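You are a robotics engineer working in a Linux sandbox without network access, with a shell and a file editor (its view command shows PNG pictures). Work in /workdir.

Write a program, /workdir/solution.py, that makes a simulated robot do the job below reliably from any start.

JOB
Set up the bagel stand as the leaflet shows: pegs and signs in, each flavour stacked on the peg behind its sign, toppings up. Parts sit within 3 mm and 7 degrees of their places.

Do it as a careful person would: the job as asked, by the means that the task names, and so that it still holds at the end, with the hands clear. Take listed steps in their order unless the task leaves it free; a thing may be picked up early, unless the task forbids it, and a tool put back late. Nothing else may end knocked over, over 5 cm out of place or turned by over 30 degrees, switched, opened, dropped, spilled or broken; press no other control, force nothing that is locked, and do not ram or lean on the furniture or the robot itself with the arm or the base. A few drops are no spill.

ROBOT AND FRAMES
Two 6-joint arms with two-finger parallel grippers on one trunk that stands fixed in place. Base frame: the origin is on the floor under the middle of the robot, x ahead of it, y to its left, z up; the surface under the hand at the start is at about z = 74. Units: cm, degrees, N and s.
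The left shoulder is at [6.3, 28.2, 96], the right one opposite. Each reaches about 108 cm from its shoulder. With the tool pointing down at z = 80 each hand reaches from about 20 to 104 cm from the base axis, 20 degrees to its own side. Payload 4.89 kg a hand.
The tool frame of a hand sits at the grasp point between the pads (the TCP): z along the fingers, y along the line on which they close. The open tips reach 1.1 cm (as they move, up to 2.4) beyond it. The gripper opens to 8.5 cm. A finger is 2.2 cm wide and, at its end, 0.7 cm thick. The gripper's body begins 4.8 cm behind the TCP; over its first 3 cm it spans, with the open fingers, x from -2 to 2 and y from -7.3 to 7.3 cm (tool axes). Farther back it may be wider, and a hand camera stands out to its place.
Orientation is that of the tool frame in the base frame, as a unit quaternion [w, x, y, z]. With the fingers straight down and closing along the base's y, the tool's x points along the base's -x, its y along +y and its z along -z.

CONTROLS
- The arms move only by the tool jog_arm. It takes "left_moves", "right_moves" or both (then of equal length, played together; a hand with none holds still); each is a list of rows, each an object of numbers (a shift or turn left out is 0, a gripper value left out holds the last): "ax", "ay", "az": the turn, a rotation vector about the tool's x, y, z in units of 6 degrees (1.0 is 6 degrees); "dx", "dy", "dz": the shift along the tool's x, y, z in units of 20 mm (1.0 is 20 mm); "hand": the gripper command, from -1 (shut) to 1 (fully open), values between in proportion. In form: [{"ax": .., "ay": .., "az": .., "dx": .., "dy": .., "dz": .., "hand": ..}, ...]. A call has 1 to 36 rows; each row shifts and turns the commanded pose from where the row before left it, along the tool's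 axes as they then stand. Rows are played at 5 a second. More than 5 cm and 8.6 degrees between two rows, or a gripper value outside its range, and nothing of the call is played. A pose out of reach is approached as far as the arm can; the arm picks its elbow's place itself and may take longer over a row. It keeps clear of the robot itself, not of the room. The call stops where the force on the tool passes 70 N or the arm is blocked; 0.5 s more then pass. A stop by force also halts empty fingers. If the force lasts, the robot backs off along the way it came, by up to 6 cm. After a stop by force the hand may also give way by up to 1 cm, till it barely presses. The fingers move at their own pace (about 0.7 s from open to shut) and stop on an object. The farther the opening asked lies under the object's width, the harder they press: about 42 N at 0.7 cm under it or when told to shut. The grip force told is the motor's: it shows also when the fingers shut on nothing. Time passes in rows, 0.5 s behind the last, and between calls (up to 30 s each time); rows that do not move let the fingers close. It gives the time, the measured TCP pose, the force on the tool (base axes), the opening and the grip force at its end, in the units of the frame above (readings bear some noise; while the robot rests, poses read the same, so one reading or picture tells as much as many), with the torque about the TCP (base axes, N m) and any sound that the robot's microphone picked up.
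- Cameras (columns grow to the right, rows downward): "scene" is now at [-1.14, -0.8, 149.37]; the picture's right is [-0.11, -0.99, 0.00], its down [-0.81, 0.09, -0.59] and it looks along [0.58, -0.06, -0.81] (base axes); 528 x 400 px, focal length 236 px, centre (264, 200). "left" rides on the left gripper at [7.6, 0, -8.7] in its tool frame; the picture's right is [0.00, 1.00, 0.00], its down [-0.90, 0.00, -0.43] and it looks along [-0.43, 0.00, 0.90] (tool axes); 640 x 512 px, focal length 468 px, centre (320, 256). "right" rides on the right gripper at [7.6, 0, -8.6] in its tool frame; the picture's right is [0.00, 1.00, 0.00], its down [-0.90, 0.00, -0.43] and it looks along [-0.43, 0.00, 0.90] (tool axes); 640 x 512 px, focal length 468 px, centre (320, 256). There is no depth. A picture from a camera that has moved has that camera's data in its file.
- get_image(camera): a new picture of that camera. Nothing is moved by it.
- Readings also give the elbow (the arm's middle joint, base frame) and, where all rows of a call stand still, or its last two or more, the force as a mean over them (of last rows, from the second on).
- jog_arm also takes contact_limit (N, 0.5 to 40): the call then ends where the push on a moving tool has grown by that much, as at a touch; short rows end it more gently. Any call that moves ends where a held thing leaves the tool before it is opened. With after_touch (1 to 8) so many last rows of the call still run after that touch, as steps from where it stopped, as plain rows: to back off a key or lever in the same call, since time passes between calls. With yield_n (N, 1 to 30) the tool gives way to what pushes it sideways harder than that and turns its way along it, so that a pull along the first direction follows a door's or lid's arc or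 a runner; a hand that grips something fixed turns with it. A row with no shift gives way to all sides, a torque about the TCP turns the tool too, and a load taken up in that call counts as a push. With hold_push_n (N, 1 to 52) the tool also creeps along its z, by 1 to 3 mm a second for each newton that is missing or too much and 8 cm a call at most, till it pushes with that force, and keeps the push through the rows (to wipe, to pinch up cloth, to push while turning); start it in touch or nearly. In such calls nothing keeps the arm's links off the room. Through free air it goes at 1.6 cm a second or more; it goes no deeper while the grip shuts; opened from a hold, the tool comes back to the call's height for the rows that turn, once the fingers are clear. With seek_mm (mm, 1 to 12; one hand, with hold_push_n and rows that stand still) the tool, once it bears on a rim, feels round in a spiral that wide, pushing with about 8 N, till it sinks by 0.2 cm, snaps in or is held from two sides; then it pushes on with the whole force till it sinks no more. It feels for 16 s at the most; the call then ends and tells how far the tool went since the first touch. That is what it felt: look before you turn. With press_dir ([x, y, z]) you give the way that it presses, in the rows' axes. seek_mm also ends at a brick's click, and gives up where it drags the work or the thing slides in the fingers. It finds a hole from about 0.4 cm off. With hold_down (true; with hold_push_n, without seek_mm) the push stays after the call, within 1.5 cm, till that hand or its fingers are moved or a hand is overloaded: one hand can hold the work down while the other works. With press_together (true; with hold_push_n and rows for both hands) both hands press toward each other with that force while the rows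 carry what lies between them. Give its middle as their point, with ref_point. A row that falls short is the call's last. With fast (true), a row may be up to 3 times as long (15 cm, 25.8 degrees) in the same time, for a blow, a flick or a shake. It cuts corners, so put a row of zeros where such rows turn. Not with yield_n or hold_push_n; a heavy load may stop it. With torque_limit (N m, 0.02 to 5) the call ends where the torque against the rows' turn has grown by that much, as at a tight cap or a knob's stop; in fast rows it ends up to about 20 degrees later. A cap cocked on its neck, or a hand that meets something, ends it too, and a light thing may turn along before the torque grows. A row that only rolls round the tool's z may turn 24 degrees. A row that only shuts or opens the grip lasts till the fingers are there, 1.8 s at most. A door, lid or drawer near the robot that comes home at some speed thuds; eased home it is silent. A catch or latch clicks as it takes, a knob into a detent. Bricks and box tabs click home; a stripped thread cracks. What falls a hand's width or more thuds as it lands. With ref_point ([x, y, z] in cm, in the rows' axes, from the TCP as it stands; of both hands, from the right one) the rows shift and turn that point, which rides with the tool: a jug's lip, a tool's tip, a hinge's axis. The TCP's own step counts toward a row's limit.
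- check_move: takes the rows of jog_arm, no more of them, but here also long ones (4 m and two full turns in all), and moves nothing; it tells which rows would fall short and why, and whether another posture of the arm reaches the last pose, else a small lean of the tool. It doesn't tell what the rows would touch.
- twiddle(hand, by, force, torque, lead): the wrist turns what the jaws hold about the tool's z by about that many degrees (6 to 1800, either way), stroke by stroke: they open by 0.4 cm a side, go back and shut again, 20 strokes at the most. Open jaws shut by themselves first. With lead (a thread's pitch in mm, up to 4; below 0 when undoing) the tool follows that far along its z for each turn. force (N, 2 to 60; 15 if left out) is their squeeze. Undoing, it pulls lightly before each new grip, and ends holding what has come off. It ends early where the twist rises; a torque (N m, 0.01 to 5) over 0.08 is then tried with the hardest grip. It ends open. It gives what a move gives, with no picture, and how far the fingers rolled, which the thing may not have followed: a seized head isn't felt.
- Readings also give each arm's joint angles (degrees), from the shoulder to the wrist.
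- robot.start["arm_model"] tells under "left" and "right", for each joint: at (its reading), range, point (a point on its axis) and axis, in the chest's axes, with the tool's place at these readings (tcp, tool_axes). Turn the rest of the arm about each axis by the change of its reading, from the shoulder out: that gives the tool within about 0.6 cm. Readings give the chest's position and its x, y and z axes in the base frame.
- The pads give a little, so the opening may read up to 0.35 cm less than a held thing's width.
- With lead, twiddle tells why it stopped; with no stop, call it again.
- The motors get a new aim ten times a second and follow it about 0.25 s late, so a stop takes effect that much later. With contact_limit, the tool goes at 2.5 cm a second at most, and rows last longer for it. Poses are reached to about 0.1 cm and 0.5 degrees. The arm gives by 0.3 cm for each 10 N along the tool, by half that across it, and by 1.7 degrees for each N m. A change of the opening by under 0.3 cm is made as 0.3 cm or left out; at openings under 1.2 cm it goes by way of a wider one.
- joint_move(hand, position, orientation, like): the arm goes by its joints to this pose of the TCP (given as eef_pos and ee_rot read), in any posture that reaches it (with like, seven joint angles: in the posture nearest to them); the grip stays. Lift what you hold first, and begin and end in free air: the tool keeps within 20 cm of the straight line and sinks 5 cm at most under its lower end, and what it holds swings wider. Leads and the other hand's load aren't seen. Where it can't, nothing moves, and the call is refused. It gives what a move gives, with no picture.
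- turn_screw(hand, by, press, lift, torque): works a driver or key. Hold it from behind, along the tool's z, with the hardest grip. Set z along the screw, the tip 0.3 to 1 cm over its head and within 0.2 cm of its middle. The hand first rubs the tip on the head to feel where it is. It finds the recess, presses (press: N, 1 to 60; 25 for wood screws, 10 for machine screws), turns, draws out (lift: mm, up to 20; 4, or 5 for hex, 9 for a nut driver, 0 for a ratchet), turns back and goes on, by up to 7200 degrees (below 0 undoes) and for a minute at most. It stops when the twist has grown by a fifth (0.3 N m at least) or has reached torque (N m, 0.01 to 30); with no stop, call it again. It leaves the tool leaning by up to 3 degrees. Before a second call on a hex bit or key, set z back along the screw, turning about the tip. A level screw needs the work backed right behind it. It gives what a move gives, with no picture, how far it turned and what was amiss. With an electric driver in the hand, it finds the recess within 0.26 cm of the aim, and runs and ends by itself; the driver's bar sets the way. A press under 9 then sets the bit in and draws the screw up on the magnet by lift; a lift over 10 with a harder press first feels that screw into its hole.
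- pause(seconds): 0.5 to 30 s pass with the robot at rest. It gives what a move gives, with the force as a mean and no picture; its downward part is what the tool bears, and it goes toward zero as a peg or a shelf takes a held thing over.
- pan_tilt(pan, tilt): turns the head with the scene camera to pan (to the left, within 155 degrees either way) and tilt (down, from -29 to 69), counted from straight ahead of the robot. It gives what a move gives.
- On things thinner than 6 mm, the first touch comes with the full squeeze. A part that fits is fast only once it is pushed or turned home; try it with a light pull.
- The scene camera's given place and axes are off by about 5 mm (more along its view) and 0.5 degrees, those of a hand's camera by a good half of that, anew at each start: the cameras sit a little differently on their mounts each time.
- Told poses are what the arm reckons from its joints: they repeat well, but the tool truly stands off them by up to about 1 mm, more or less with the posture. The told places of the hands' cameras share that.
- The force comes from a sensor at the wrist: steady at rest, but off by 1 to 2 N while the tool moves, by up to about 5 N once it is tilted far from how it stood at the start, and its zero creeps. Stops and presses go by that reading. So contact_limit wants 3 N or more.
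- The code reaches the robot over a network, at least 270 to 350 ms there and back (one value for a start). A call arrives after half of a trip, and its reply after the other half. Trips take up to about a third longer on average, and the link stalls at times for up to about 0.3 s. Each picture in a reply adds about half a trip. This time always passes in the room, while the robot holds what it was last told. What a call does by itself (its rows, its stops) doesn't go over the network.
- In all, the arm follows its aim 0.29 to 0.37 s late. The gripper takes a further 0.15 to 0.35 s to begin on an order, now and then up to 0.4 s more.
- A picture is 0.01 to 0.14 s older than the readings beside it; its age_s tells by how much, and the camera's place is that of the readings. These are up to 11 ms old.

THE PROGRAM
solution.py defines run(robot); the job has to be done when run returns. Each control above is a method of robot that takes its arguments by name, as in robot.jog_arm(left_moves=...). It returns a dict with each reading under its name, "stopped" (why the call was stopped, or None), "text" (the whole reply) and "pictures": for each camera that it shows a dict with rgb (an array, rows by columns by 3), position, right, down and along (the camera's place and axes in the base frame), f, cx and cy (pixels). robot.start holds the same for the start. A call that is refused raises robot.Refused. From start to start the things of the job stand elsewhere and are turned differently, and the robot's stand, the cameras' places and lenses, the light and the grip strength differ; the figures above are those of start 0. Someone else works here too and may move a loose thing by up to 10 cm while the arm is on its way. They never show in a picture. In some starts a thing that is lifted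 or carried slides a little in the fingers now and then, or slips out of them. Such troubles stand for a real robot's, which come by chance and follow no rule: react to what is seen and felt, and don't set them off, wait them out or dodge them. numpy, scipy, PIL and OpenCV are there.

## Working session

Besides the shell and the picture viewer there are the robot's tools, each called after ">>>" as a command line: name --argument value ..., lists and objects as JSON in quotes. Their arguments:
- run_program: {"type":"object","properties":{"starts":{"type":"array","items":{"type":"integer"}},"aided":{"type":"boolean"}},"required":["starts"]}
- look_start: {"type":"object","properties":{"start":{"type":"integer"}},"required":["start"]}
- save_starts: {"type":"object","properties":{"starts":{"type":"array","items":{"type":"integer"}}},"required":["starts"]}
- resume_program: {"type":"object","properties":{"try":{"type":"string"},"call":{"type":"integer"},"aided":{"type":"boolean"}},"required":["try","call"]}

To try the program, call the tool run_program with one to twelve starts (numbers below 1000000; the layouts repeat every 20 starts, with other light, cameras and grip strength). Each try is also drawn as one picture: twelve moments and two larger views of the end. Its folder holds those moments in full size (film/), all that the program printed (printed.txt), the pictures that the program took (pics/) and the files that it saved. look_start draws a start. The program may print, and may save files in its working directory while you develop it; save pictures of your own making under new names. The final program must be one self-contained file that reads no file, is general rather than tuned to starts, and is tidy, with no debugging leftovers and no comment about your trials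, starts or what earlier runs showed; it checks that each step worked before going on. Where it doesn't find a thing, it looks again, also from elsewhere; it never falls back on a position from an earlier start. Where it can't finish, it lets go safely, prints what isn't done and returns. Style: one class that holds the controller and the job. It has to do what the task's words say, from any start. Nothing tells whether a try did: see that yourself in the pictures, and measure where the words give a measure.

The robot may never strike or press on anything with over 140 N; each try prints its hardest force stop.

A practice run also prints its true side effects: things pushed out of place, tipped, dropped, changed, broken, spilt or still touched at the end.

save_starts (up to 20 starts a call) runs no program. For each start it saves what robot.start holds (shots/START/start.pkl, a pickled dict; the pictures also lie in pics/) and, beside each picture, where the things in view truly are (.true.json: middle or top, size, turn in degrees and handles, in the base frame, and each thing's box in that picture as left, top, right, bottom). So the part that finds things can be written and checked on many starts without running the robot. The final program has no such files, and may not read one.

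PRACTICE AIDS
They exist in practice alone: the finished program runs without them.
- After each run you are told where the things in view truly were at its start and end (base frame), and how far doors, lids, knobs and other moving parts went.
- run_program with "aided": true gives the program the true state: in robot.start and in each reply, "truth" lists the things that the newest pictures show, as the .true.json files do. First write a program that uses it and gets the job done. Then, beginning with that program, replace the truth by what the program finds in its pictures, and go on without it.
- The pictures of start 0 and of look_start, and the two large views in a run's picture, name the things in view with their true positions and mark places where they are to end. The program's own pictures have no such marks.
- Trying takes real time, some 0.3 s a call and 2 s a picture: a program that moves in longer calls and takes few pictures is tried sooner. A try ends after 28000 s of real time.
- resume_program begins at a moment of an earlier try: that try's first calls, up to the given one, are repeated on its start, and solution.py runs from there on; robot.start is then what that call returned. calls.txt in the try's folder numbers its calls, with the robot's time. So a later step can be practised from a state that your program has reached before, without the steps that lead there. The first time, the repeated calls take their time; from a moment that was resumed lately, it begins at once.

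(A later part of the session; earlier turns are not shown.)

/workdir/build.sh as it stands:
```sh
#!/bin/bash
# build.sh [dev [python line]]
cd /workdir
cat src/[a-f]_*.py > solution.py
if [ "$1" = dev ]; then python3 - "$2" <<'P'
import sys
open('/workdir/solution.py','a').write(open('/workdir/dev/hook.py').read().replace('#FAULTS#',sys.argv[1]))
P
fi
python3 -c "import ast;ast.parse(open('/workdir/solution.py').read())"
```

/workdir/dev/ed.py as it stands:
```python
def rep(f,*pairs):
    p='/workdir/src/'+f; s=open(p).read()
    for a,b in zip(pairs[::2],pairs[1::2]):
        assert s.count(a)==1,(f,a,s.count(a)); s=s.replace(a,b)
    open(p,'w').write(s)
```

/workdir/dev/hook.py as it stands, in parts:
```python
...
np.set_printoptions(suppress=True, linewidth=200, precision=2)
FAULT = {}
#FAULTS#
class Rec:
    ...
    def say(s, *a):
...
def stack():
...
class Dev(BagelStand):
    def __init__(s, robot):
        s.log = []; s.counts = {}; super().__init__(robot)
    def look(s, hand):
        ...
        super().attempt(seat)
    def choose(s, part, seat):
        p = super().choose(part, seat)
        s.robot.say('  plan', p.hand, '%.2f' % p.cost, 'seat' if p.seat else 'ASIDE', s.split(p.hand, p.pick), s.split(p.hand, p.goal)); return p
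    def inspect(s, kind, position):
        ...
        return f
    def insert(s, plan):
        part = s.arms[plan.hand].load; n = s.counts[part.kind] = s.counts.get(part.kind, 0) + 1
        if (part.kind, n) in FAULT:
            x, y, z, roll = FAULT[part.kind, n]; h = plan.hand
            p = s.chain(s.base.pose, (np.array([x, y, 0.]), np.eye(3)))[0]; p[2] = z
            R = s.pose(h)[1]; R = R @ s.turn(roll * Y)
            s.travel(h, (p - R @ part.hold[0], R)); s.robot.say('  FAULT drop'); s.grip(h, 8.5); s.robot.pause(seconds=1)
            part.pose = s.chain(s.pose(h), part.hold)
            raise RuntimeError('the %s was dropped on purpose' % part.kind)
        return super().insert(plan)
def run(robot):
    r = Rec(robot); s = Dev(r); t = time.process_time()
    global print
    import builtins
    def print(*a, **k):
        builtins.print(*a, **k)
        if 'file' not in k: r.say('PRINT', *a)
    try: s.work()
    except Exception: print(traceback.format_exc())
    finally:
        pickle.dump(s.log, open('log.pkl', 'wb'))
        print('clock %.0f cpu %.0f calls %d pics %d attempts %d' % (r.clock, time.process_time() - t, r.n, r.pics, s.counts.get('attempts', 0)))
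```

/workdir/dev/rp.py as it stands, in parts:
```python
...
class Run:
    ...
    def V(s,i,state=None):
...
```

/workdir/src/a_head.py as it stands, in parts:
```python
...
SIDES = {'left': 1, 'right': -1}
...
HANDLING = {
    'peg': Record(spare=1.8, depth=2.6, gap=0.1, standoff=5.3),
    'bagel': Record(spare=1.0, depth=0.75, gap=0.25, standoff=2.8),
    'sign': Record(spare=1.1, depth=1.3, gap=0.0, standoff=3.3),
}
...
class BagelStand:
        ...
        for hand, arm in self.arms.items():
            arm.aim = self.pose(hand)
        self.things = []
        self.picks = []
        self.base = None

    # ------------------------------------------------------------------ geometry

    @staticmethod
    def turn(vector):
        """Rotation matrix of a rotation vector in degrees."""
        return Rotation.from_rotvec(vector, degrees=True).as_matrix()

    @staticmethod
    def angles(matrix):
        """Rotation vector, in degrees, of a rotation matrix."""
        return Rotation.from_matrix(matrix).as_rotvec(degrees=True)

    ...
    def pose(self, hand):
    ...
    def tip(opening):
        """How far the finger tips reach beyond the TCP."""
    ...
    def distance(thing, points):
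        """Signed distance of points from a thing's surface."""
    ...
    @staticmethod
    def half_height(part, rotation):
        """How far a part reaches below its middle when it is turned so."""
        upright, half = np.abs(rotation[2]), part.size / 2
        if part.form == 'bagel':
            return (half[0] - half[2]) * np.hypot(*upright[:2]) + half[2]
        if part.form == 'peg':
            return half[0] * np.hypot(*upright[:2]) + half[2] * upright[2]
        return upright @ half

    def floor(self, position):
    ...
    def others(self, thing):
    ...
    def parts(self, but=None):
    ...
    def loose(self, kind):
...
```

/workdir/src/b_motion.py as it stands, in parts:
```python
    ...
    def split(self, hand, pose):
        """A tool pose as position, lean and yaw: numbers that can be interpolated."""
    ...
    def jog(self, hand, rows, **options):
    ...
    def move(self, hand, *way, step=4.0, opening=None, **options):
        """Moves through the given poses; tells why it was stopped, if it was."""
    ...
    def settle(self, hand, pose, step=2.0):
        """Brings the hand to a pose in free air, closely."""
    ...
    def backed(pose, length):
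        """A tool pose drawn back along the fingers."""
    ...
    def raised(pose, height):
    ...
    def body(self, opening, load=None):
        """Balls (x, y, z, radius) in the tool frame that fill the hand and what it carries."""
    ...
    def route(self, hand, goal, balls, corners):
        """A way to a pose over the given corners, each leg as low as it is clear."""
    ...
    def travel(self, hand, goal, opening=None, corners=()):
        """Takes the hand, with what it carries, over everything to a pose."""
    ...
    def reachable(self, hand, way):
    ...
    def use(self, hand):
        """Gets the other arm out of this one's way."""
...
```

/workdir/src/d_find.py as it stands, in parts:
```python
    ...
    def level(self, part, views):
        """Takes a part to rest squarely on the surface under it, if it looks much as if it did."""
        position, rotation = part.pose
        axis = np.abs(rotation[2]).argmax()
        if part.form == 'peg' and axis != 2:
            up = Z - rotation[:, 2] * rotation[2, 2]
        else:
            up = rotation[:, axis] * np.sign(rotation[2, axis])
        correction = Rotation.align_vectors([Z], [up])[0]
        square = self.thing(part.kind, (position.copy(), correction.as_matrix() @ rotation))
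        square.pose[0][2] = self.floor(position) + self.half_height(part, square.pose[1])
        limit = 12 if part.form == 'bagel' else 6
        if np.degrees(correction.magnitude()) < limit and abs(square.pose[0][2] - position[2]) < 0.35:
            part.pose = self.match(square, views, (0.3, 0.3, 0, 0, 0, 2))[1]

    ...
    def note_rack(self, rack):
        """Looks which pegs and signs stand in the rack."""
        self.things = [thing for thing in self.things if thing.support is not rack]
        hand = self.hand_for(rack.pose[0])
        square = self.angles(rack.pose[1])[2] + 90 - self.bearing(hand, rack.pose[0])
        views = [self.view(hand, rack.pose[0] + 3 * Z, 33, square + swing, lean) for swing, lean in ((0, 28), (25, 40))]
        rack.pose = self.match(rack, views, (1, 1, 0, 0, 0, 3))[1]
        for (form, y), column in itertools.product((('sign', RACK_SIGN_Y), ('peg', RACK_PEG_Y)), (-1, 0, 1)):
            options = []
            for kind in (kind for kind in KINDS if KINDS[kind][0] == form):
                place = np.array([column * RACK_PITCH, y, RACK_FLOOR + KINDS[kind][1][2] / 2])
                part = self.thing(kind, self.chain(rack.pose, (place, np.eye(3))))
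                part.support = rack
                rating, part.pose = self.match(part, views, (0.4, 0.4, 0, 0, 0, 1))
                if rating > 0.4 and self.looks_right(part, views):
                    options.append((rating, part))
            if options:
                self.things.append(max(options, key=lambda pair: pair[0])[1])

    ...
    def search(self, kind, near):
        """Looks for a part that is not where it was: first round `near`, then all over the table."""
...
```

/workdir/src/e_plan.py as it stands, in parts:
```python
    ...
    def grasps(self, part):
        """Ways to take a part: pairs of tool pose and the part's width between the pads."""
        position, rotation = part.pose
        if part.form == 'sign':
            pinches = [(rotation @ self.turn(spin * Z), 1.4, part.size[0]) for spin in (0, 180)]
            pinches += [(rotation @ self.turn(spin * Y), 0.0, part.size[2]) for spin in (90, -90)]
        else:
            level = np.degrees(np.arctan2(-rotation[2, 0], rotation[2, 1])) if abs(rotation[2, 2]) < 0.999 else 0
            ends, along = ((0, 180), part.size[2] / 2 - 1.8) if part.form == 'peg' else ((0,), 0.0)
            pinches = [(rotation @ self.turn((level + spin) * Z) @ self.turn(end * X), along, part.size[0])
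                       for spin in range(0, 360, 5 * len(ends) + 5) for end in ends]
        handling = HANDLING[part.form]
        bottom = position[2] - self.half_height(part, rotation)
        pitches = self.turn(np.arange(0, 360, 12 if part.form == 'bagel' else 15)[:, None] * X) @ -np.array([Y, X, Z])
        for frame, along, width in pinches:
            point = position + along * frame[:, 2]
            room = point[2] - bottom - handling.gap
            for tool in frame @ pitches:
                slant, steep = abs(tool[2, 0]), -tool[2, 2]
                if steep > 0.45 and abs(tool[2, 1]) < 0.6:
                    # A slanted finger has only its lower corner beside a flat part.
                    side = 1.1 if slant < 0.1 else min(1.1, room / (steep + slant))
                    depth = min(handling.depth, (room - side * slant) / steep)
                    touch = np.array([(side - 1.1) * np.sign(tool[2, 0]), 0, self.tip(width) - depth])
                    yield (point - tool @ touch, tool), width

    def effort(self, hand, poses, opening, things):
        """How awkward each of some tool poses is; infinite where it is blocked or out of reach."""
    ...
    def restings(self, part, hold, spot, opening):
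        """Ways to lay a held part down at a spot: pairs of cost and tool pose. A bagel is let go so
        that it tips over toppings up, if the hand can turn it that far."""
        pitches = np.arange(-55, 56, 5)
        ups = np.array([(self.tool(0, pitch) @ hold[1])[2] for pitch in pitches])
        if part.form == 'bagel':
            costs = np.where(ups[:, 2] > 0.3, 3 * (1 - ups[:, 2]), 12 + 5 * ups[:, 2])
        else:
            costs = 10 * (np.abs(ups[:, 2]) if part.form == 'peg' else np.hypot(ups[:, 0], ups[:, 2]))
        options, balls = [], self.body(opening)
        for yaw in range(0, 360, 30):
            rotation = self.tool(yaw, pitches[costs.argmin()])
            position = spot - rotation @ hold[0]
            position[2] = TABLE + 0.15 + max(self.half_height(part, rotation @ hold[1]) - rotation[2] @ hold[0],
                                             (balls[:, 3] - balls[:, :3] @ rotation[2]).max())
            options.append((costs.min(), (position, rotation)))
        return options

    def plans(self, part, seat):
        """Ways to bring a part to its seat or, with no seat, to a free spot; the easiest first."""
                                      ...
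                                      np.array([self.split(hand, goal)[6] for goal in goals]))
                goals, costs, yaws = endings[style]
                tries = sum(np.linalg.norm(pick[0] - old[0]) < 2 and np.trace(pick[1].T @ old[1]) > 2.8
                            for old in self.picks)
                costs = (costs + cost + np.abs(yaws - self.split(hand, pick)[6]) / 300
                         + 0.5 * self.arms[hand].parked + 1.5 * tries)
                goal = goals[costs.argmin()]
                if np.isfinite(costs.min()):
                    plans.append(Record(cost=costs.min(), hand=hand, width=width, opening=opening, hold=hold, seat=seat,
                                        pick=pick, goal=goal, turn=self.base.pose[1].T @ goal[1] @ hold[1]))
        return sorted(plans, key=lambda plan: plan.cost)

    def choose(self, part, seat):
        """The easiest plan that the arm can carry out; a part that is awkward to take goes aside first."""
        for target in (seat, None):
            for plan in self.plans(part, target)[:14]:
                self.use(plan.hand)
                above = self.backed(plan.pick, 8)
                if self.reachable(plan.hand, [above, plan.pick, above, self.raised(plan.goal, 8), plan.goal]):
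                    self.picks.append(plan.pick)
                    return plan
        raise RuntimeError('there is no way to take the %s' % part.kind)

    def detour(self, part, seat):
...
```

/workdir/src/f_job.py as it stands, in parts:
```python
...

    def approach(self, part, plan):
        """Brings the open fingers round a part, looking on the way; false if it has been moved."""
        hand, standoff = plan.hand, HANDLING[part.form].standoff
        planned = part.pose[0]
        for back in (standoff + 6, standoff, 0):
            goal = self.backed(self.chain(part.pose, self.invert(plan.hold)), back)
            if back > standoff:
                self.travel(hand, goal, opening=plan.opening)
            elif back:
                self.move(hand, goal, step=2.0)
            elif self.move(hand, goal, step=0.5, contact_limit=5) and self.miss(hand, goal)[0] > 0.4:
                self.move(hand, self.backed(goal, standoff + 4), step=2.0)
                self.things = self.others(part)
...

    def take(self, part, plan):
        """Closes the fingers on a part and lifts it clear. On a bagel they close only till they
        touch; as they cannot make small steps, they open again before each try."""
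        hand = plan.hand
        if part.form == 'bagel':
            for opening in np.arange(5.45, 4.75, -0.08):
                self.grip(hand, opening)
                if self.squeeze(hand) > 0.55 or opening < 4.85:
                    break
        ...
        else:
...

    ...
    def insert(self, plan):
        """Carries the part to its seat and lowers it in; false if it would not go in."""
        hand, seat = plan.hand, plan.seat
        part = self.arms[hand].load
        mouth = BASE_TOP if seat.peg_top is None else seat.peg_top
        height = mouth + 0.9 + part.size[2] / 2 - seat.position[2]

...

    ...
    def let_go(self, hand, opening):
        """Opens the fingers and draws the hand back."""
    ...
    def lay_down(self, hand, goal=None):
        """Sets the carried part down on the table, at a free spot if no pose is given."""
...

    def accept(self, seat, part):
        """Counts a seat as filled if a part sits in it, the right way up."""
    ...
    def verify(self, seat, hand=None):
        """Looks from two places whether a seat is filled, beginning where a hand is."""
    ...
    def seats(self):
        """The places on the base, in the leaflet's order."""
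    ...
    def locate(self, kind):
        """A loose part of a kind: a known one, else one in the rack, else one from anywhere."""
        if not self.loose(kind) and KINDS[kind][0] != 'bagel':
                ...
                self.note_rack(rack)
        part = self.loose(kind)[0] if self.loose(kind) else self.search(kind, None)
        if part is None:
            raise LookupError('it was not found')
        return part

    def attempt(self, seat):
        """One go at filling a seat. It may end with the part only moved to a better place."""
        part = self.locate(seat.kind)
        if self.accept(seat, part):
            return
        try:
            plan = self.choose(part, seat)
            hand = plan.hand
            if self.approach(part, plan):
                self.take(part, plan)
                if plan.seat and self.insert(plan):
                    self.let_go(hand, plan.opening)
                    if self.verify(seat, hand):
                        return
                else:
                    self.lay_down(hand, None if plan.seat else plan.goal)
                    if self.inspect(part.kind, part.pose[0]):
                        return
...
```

View /workdir/view/s.png

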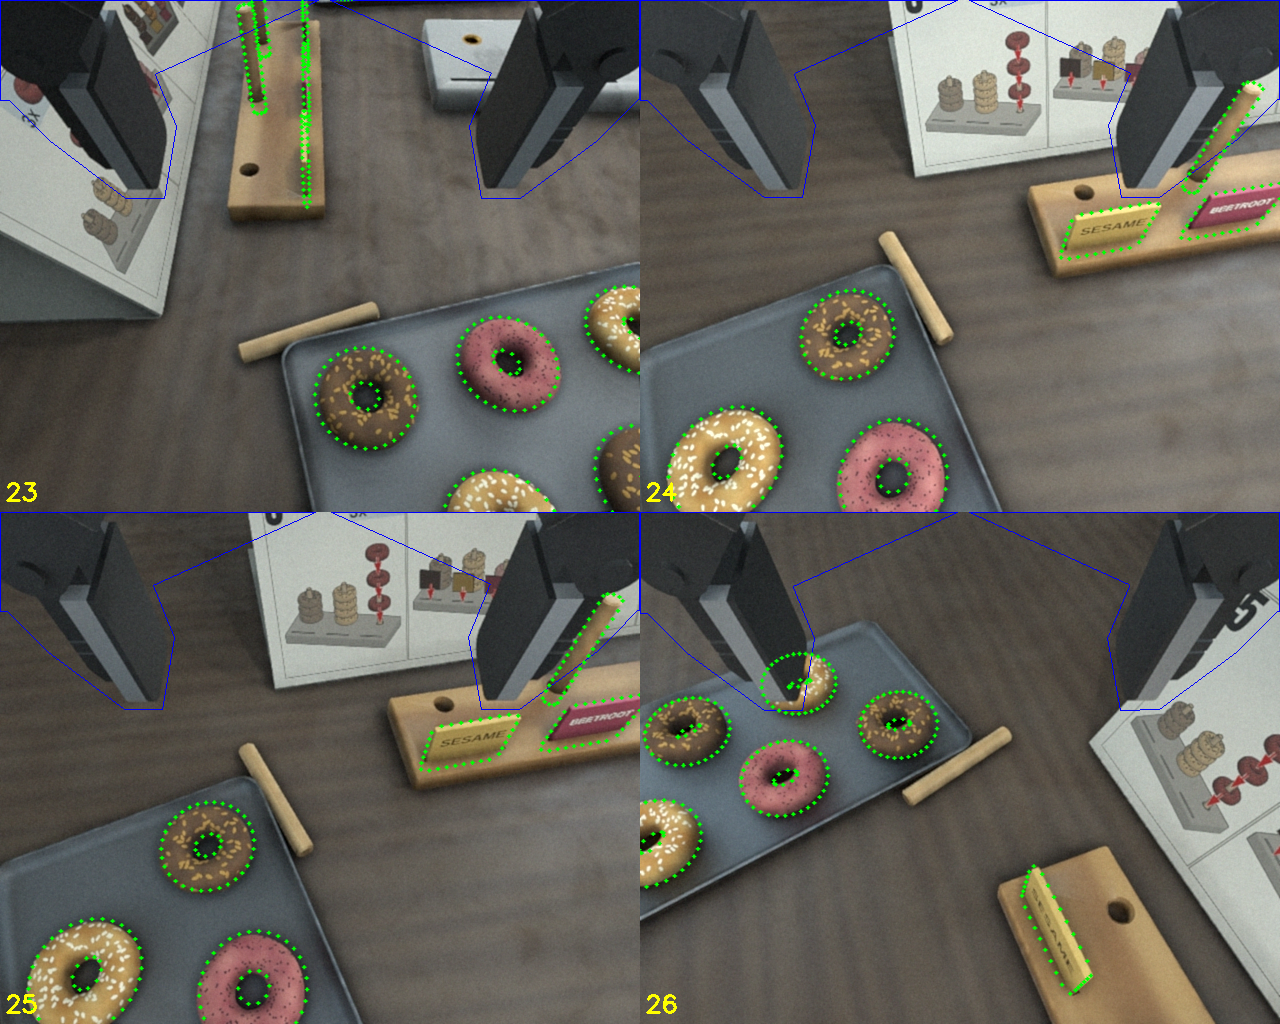

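```bash
cd /workdir/dev; grep -n "half_height" ../src/*.py *.py; python3 - <<'P'
from ed import rep
rep('a_head.py',
'''    def half_height(part, rotation):
        """How far a part reaches below its middle when it is turned so."""
        upright, half = np.abs(rotation[2]), part.size / 2
        if part.form == 'bagel':
            return (half[0] - half[2]) * np.hypot(*upright[:2]) + half[2]
        if part.form == 'peg':
            return half[0] * np.hypot(*upright[:2]) + half[2] * upright[2]
        return upright @ half
''','''    def extent(part, direction):
        """How far a part reaches from its middle in a direction, given in its own frame."""
        shares, half = np.abs(direction), part.size / 2
        if part.form == 'bagel':
            return (half[0] - half[2]) * np.hypot(*shares[:2]) + half[2]
        if part.form == 'peg':
            return half[0] * np.hypot(*shares[:2]) + half[2] * shares[2]
        return shares @ half
''')
rep('d_find.py','self.half_height(part, square.pose[1])','self.extent(part, square.pose[1][2])')
rep('e_plan.py','self.half_height(part, rotation)\n','self.extent(part, rotation[2])\n',
'''        options, balls = [], self.body(opening)
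''','''        options = []
''',
'''max(self.half_height(part, rotation @ hold[1]) - rotation[2] @ hold[0],
                                             (balls[:, 3] - balls[:, :3] @ rotation[2]).max())''',
'''max(self.extent(part, rotation[2] @ hold[1]) - rotation[2] @ hold[0],
                                             self.overhang(rotation, opening))''',
'''    def choose(self, part, seat):
        """The easiest plan that the arm can carry out; a part that is awkward to take goes aside first."""
        for target in (seat, None):
            for plan in self.plans(part, target)[:14]:
                self.use(plan.hand)
                above = self.backed(plan.pick, 8)
                if self.reachable(plan.hand, [above, plan.pick, above, self.raised(plan.goal, 8), plan.goal]):
                    self.picks.append(plan.pick)
                    return plan
        raise RuntimeError('there is no way to take the %s' % part.kind)
''','''    def choose(self, parts, seat):
        """The easiest plan that an arm can carry out with the first part that has one. A part that
        is awkward to take goes aside first."""
        for part, target in itertools.product(parts, (seat, None)):
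            for plan in self.plans(part, target)[:14]:
                self.use(plan.hand)
                above = self.backed(plan.pick, 8)
                if self.reachable(plan.hand, [above, plan.pick, above, self.raised(plan.goal, 8), plan.goal]):
                    self.picks.append(plan.pick)
                    return plan
        return None

    def shoves(self, part):
        """Ways for shut finger tips to push a part along and off what it lies against: pairs of
        hand and tool poses, the easiest first. A peg is pushed by one of its ends."""
        (middle, rotation), others, options = part.pose, self.others(part), []
        axis = rotation[:, np.abs(rotation[2, :2]).argmin() if part.form == 'sign' else 2]
        headings = np.degrees(np.arctan2(axis[1], axis[0])) + np.arange(0, 360, 180 if part.form == 'peg' else 30)
        level = middle[2] - self.extent(part, rotation[2]) + (0.15 if part.form == 'sign' else 0.3)
        outline = middle + self.contours[part.kind][0] @ rotation.T
        for heading, side in itertools.product(headings, (-1, 1)):
            ahead, aside, _ = self.turn(heading * Z).T
            rear = middle - self.extent(part, ahead @ rotation) * ahead
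            tips = rear + np.array([(-2.0, 0.75), (0.0, 0.75), (3.0, 1.9)]) @ [ahead, side * aside]
            room = np.min([self.distance(thing, outline + tips[2] - tips[0]) for thing in others], 0)
            crowding = np.maximum(1.5 - room, 0).mean()
            for hand, spin, pitch in itertools.product(SIDES, range(0, 360, 90), (-25, 0, 25)):
                tool = self.tool(heading + spin, pitch)
                places = tips - self.tip(0) * tool[:, 2]
                places[:, 2] = level + self.overhang(tool, 0.0)
                way = [(place, tool) for place in places]
                cost = self.effort(hand, way, 0.0, others).mean() + 4 * crowding + self.random.uniform(0, 0.5)
                if np.isfinite(cost):
                    options.append((cost, hand, way))
        return [option[1:] for option in sorted(options, key=lambda option: option[0])]
''',
'''plans.append(Record(cost=costs.min(), hand=hand, width=width, opening=opening, hold=hold, seat=seat,
                                        pick=pick, goal=goal, turn=self.base.pose[1].T @ goal[1] @ hold[1]))''',
'''plans.append(Record(cost=costs.min(), part=part, seat=seat, hand=hand, width=width,
                                        opening=opening, hold=hold, pick=pick, goal=goal,
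                                        turn=self.base.pose[1].T @ goal[1] @ hold[1]))''')
rep('b_motion.py','''    @staticmethod
    def wrist(hand, poses):''','''    def overhang(self, rotation, opening):
        """How far the hand reaches below its TCP when it is turned so."""
        balls = self.body(opening)
        return (balls[:, 3] - balls[:, :3] @ rotation[2]).max()

    @staticmethod
    def wrist(hand, poses):''')
rep('f_job.py',
'''    def approach(self, part, plan):
        """Brings the open fingers round a part, looking on the way; false if it has been moved."""
        hand, standoff = plan.hand, HANDLING[part.form].standoff
        planned = part.pose[0]
''','''    def approach(self, plan):
        """Brings the open fingers round a part, looking on the way; false if it has been moved."""
        hand, part = plan.hand, plan.part
        standoff, planned = HANDLING[part.form].standoff, part.pose[0]
''',
'''    def take(self, part, plan):''','''    def take(self, plan):''',
'''before each try."""
        hand = plan.hand
''','''before each try."""
        hand, part = plan.hand, plan.part
''',
'''        hand, seat = plan.hand, plan.seat
        part = self.arms[hand].load
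''','''        hand, part, seat = plan.hand, plan.part, plan.seat
''',
'''    def accept(self, seat, part):''','''    def shove(self, part):
        """Pushes a part that the fingers cannot get round to where there is more room."""
        for hand, way in self.shoves(part)[:8]:
            self.use(hand)
            if self.reachable(hand, [self.backed(way[0], 6)] + way):
                self.travel(hand, self.backed(way[0], 6), opening=0.0)
                self.settle(hand, self.backed(way[0], 2.5))
                self.things = self.others(part)
                self.move(hand, *way, step=0.3, contact_limit=6)
                self.move(hand, self.backed(self.pose(hand), 8), step=2.0)
                return
        raise LookupError('the fingers cannot get at it')

    def accept(self, seat, part):''',
'''        """A loose part of a kind: a known one, else one in the rack, else one from anywhere."""''',
'''        """The loose parts of a kind; if none is known, it looks in the rack and then all over."""''',
'''        part = self.loose(kind)[0] if self.loose(kind) else self.search(kind, None)
        if part is None:
            raise LookupError('it was not found')
        return part
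''','''        if not self.loose(kind) and not self.search(kind, None):
            raise LookupError('it was not found')
        return self.loose(kind)
''',
'''        part = self.locate(seat.kind)
        if self.accept(seat, part):
            return
        try:
            plan = self.choose(part, seat)
            hand = plan.hand
            if self.approach(part, plan):
                self.take(part, plan)
                if plan.seat and self.insert(plan):
                    self.let_go(hand, plan.opening)
                    if self.verify(seat, hand):
                        return
                else:
                    self.lay_down(hand, None if plan.seat else plan.goal)
''','''        parts = self.locate(seat.kind)
        if self.accept(seat, parts[0]):
            return
        plan = self.choose(parts, seat)
        part = plan.part if plan else parts[0]
        try:
            if plan is None:
                self.shove(part)
            elif self.approach(plan):
                self.take(plan)
                if plan.seat and self.insert(plan):
                    self.let_go(plan.hand, plan.opening)
                    if self.verify(seat, plan.hand):
                        return
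                else:
                    self.lay_down(plan.hand, None if plan.seat else plan.goal)
''')
s=open('hook.py').read()
s=s.replace('''    def choose(s, part, seat):
        p = super().choose(part, seat)
''','''    def shoves(s, part):
        o = super().shoves(part)
        s.robot.say('  shoves', part.kind, len(o), *([o[0][0], s.split(o[0][0], o[0][1][0]), o[0][1][-1][0]] if o else [])); return o
    def choose(s, parts, seat):
        p = super().choose(parts, seat)
        if p is None: return s.robot.say('  NO PLAN')
''')
open('hook.py','w').write(s)
P
cd ..; ./build.sh dev; cd dev; cat vt.py | head -20; cat > u13.py <<'P'
from rp import *
import time
R=Run('024_start18'); R.V(27); S=R.S
peg=[t for t in S.things if t.kind=='short peg'][0]; print(peg.pose)
t=time.time(); o=S.shoves(peg); print(len(o),time.time()-t)
for h,w in o[:5]: print(h,S.split(h,w[0]).round(1),w[-1][0].round(1))
P
python3 u13.py
```

```text
../src/a_head.py:131:    def half_height(part, rotation):
../src/d_find.py:133:        square.pose[0][2] = self.floor(position) + self.half_height(part, square.pose[1])
../src/e_plan.py:15:        bottom = position[2] - self.half_height(part, rotation)
../src/e_plan.py:86:            position[2] = TABLE + 0.15 + max(self.half_height(part, rotation @ hold[1]) - rotation[2] @ hold[0],
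import pickle,sys,time,numpy as np,cv2
np.set_printoptions(suppress=True,linewidth=200,precision=2)
import os
src=''.join(open('/workdir/src/'+f).read() for f in sorted(os.listdir('/workdir/src')) if f[0] in 'abcdefg' and f.endswith('.py'))
exec(compile(src,'stand','exec'),globals())
class Fake:
    def __init__(s,log): s.log=log; s.start=log[0]['last']
    def get_image(s,camera): return {'pictures':{camera:s.cur['pic']}}
def mk(run):
    log=pickle.load(open(f'/workdir/runs/{run}/log.pkl','rb')); S=BagelStand(Fake(log))
    def V(i):
        S.robot.cur=log[i]; S.reply=log[i]['last']; v=S.look(log[i]['h']); v.rgb=log[i]['pic']['rgb']; v.truth=log[i].get('truth'); v.i=i; return v
    return S,V,log
def yaw(R): return round(float(np.degrees(np.arctan2(R[1,0],R[0,0]))),1)
def draw(S,v,items,mask=True):
    im=v.rgb[:,:,::-1].copy()
    if mask: cv2.drawContours(im,cv2.findContours(v.fingers,cv2.RETR_LIST,cv2.CHAIN_APPROX_NONE)[0],-1,(255,0,0),1)
    for c,pose in items:
        P,N,on=S.silhouette(S.contours[c] if isinstance(c,str) else c,pose,v.eye)
        for u in S.project(v,P[on]): cv2.circle(im,(int(u[0]*8),int(u[1]*8)),12,(0,255,0),-1,cv2.LINE_AA,3)
(array([75.05, 18.9 , 74.6 ]), array([[ 0.32,  0.07,  0.95],
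       [-0.93, -0.2 ,  0.32],
       [ 0.21, -0.98,  0.  ]]))
18 0.3607461452484131
left [69.  16.1 76.7  0.  -0.   0.  18.8] [74.2 16.6 76.7]
left [ 69.   16.1  76.7   0.   -0.    0.  -71.2] [74.2 16.6 76.7]
right [69.  16.1 76.7  0.  -0.   0.  18.8] [74.2 16.6 76.7]
left [ 69.   16.1  76.7   0.   -0.    0.  108.8] [74.2 16.6 76.7]
right [ 69.   16.1  76.7   0.   -0.    0.  108.8] [74.2 16.6 76.7]
```

```bash
cd /workdir/dev; python3 - <<'P'
s=open('hook.py').read()
s=s.replace('FAULT = {}\n','FAULT = {}; ONLY = None; DROP = {}\n')
s=s.replace('''    def insert(s, plan):
''','''    def seats(s):
        return [x for x in super().seats() if ONLY is None or ONLY(x)]
    def travel(s, hand, goal, opening=None, corners=()):
        load = s.arms[hand].load
        if load and stack().startswith('insert') and not getattr(s.seat, 'dropped', False):
            s.seat.dropped = True
            if s.dice.random() < DROP.get(load.form, 0):
                rows = s.rows(hand, s.route(hand, goal, s.body(s.reply[hand + '_grip_width'], load), corners), 4.0, 7.5, 2)[:34]
                k = int(len(rows) * s.dice.random() ** 1.3); rows = rows[:k + 3]; rows[max(0, len(rows) - 4)]['hand'] = min(1, (load.size[0] + 1.5) / 4.25 - 1)
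                s.jog(hand, rows); s.arms[hand].aim = s.pose(hand); s.robot.say('  FAULT drop at row', k, load.pose[0]); s.counts['drops'] = s.counts.get('drops', 0) + 1
                s.robot.pause(seconds=1)
                raise RuntimeError('the %s was dropped on purpose' % load.kind)
        return super().travel(hand, goal, opening, corners)
    def insert(s, plan):
''')
s=s.replace("s.log = []; s.counts = {};","s.log = []; s.counts = {}; s.dice = np.random.default_rng(int(sum(robot.start['left_eef_pos']) * 100 + robot.start['pictures']['scene']['rgb'].sum() % 9973));")
s=s.replace('''        builtins.print(*a, **k)
''','''        if 'on purpose' not in str(a): builtins.print(*a, **k)
''')
s=s.replace("attempts %d' % (r.clock, time.process_time() - t, r.n, r.pics, s.counts.get('attempts', 0))","attempts %d drops %d' % (r.clock, time.process_time() - t, r.n, r.pics, s.counts.get('attempts', 0), s.counts.get('drops', 0))")
open('hook.py','w').write(s)
P
cd ..; ./build.sh dev "ONLY=lambda s:'peg' in s.kind"; sed -n 44,46p runs/024_start18/calls.txt | cut -c1-150
```

```text
44 97.8 s jog_arm
45 100.2 s jog_arm
46 101.5 s jog_arm
```

>>> resume_program --try "024_start18" --call 47 --aided true

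```text
start 18: the program crashed; ended at 103 s after 0 calls; force stops 0; side effects: none; picture: runs/025_start18/film.png
truly, at the start (base frame, cm): marble stand base middle [50.6, -8.3, 75.3], turned 178.0 degrees; short peg middle [79.8, -3.3, 79.2], turned -90.0 degrees; flax sign middle [75.4, -12.4, 76.9], turned -90.0 degrees; flax bagel middle [71.6, 23.6, 75.4], turned -77.0 degrees; flax bagel middle [57.1, 28.3, 75.4], turned -7.0 degrees; flax bagel middle [70.9, -25.9, 75.4], turned 52.0 degrees; long peg middle [79.8, -12.3, 80.2], turned -90.0 degrees; sesame sign middle [75.3, 5.6, 76.9], turned -90.0 degrees; sesame bagel middle [54.7, 19.6, 75.4], turned -52.0 degrees; sesame bagel middle [65.5, 30.4, 75.4], turned 18.0 degrees; sesame bagel middle [62.2, -26.4, 75.4], turned 77.0 degrees; sesame bagel middle [58.1, -34.4, 75.4], turned 147.0 degrees; short peg middle [79.7, 5.7, 79.2], turned -90.0 degrees; beetroot sign middle [75.4, -3.4, 76.9], turned -90.0 degrees; beetroot bagel middle [63.2, 21.7, 75.4], turned -27.0 degrees; beetroot bagel middle [53.5, -26.6, 75.4], turned 32.0 degrees
truly, at the end (base frame, cm): marble stand base middle [50.6, -8.3, 75.3], turned 178.0 degrees; short peg middle [79.8, -3.3, 79.2], turned -90.0 degrees; flax sign middle [75.4, -12.4, 76.9], turned -90.0 degrees; flax bagel middle [71.6, 23.6, 75.4], turned -77.0 degrees; flax bagel middle [57.1, 28.3, 75.4], turned -7.0 degrees; flax bagel middle [70.9, -25.9, 75.4], turned 52.0 degrees; long peg middle [79.8, -12.3, 80.2], turned -90.0 degrees; sesame sign middle [75.3, 5.6, 76.9], turned -90.0 degrees; sesame bagel middle [54.7, 19.6, 75.4], turned -52.0 degrees; sesame bagel middle [65.5, 30.4, 75.4], turned 18.0 degrees; sesame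 bagel middle [62.2, -26.4, 75.4], turned 77.0 degrees; sesame bagel middle [58.1, -34.4, 75.4], turned 147.0 degrees; short peg middle [75.0, 19.0, 74.6], turned -71.0 degrees; beetroot sign middle [75.4, -3.4, 76.9], turned -90.0 degrees; beetroot bagel middle [63.2, 21.7, 75.4], turned -27.0 degrees; beetroot bagel middle [53.5, -26.6, 75.4], turned 32.0 degrees
Traceback (most recent call last):
  File "solution.py", line 1512, in run
    r = Rec(robot); s = Dev(r); t = time.process_time()
                        ~~~^^^
  File "solution.py", line 1444, in __init__
    s.log = []; s.counts = {}; s.dice = np.random.default_rng(int(sum(robot.start['left_eef_pos']) * 100 + robot.start['pictures']['scene']['rgb'].sum() % 9973)); super().__init__(robot)
                                                                                                           ~~~~~~~~~~~~~~~~~~~~~~~^^^^^^^^^
KeyError: 'scene'
```

```bash
cd /workdir; sed -i "s/int(sum(robot.start\['left_eef_pos'\]) \* 100 + robot.start\['pictures'\]\['scene'\]\['rgb'\].sum() % 9973)/int(time.time() * 1000) % 99991/" dev/hook.py; ./build.sh dev "ONLY=lambda s:'peg' in s.kind"; grep -n "dice =" solution.py | cut -c1-150
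```

```text
1444:        s.log = []; s.counts = {}; s.dice = np.random.default_rng(int(time.time() * 1000) % 99991); super().__init__(robot)
```

>>> resume_program --try "024_start18" --call 47 --aided true

```text
start 18: the program ran to its end; ended at 556 s after 203 calls; force stops 0; side effects: none; picture: runs/026_start18/film.png
truly, at the start (base frame, cm): marble stand base middle [50.6, -8.3, 75.3], turned 178.0 degrees; short peg middle [79.8, -3.3, 79.2], turned -90.0 degrees; flax sign middle [75.4, -12.4, 76.9], turned -90.0 degrees; flax bagel middle [71.6, 23.6, 75.4], turned -77.0 degrees; flax bagel middle [57.1, 28.3, 75.4], turned -7.0 degrees; flax bagel middle [70.9, -25.9, 75.4], turned 52.0 degrees; long peg middle [79.8, -12.3, 80.2], turned -90.0 degrees; sesame sign middle [75.3, 5.6, 76.9], turned -90.0 degrees; sesame bagel middle [54.7, 19.6, 75.4], turned -52.0 degrees; sesame bagel middle [65.5, 30.4, 75.4], turned 18.0 degrees; sesame bagel middle [62.2, -26.4, 75.4], turned 77.0 degrees; sesame bagel middle [58.1, -34.4, 75.4], turned 147.0 degrees; short peg middle [79.7, 5.7, 79.2], turned -90.0 degrees; beetroot sign middle [75.4, -3.4, 76.9], turned -90.0 degrees; beetroot bagel middle [63.2, 21.7, 75.4], turned -27.0 degrees; beetroot bagel middle [53.5, -26.6, 75.4], turned 32.0 degrees
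truly, at the end (base frame, cm): marble stand base middle [50.6, -8.3, 75.3], turned 178.0 degrees; short peg middle [59.4, -10.6, 79.6], turned -88.0 degrees; flax sign middle [75.4, -12.4, 76.9], turned -90.0 degrees; flax bagel middle [71.6, 23.7, 75.4], turned -76.0 degrees; flax bagel middle [57.0, 28.3, 75.4], turned -6.0 degrees; flax bagel middle [70.9, -25.9, 75.4], turned 52.0 degrees; long peg middle [50.6, -10.3, 80.6], turned -88.0 degrees; sesame sign middle [75.3, 5.6, 76.9], turned -90.0 degrees; sesame bagel middle [54.7, 19.6, 75.4], turned -51.0 degrees; sesame bagel middle [65.5, 30.4, 75.4], turned 19.0 degrees; sesame bagel middle [62.2, -26.4, 75.4], turned 77.0 degrees; sesame bagel middle [58.1, -34.4, 75.4], turned 147.0 degrees; short peg middle [41.7, -10.0, 79.6], turned -111.0 degrees; beetroot sign middle [75.4, -3.4, 76.9], turned -90.0 degrees; beetroot bagel middle [63.2, 21.7, 75.4], turned -26.0 degrees; beetroot bagel middle [53.5, -26.6, 75.4], turned 32.0 degrees
survey found 20
short peg: the short peg slipped out
The bagel stand is set up.
clock 556 cpu 28 calls 203 pics 77 attempts 7 drops 0
```

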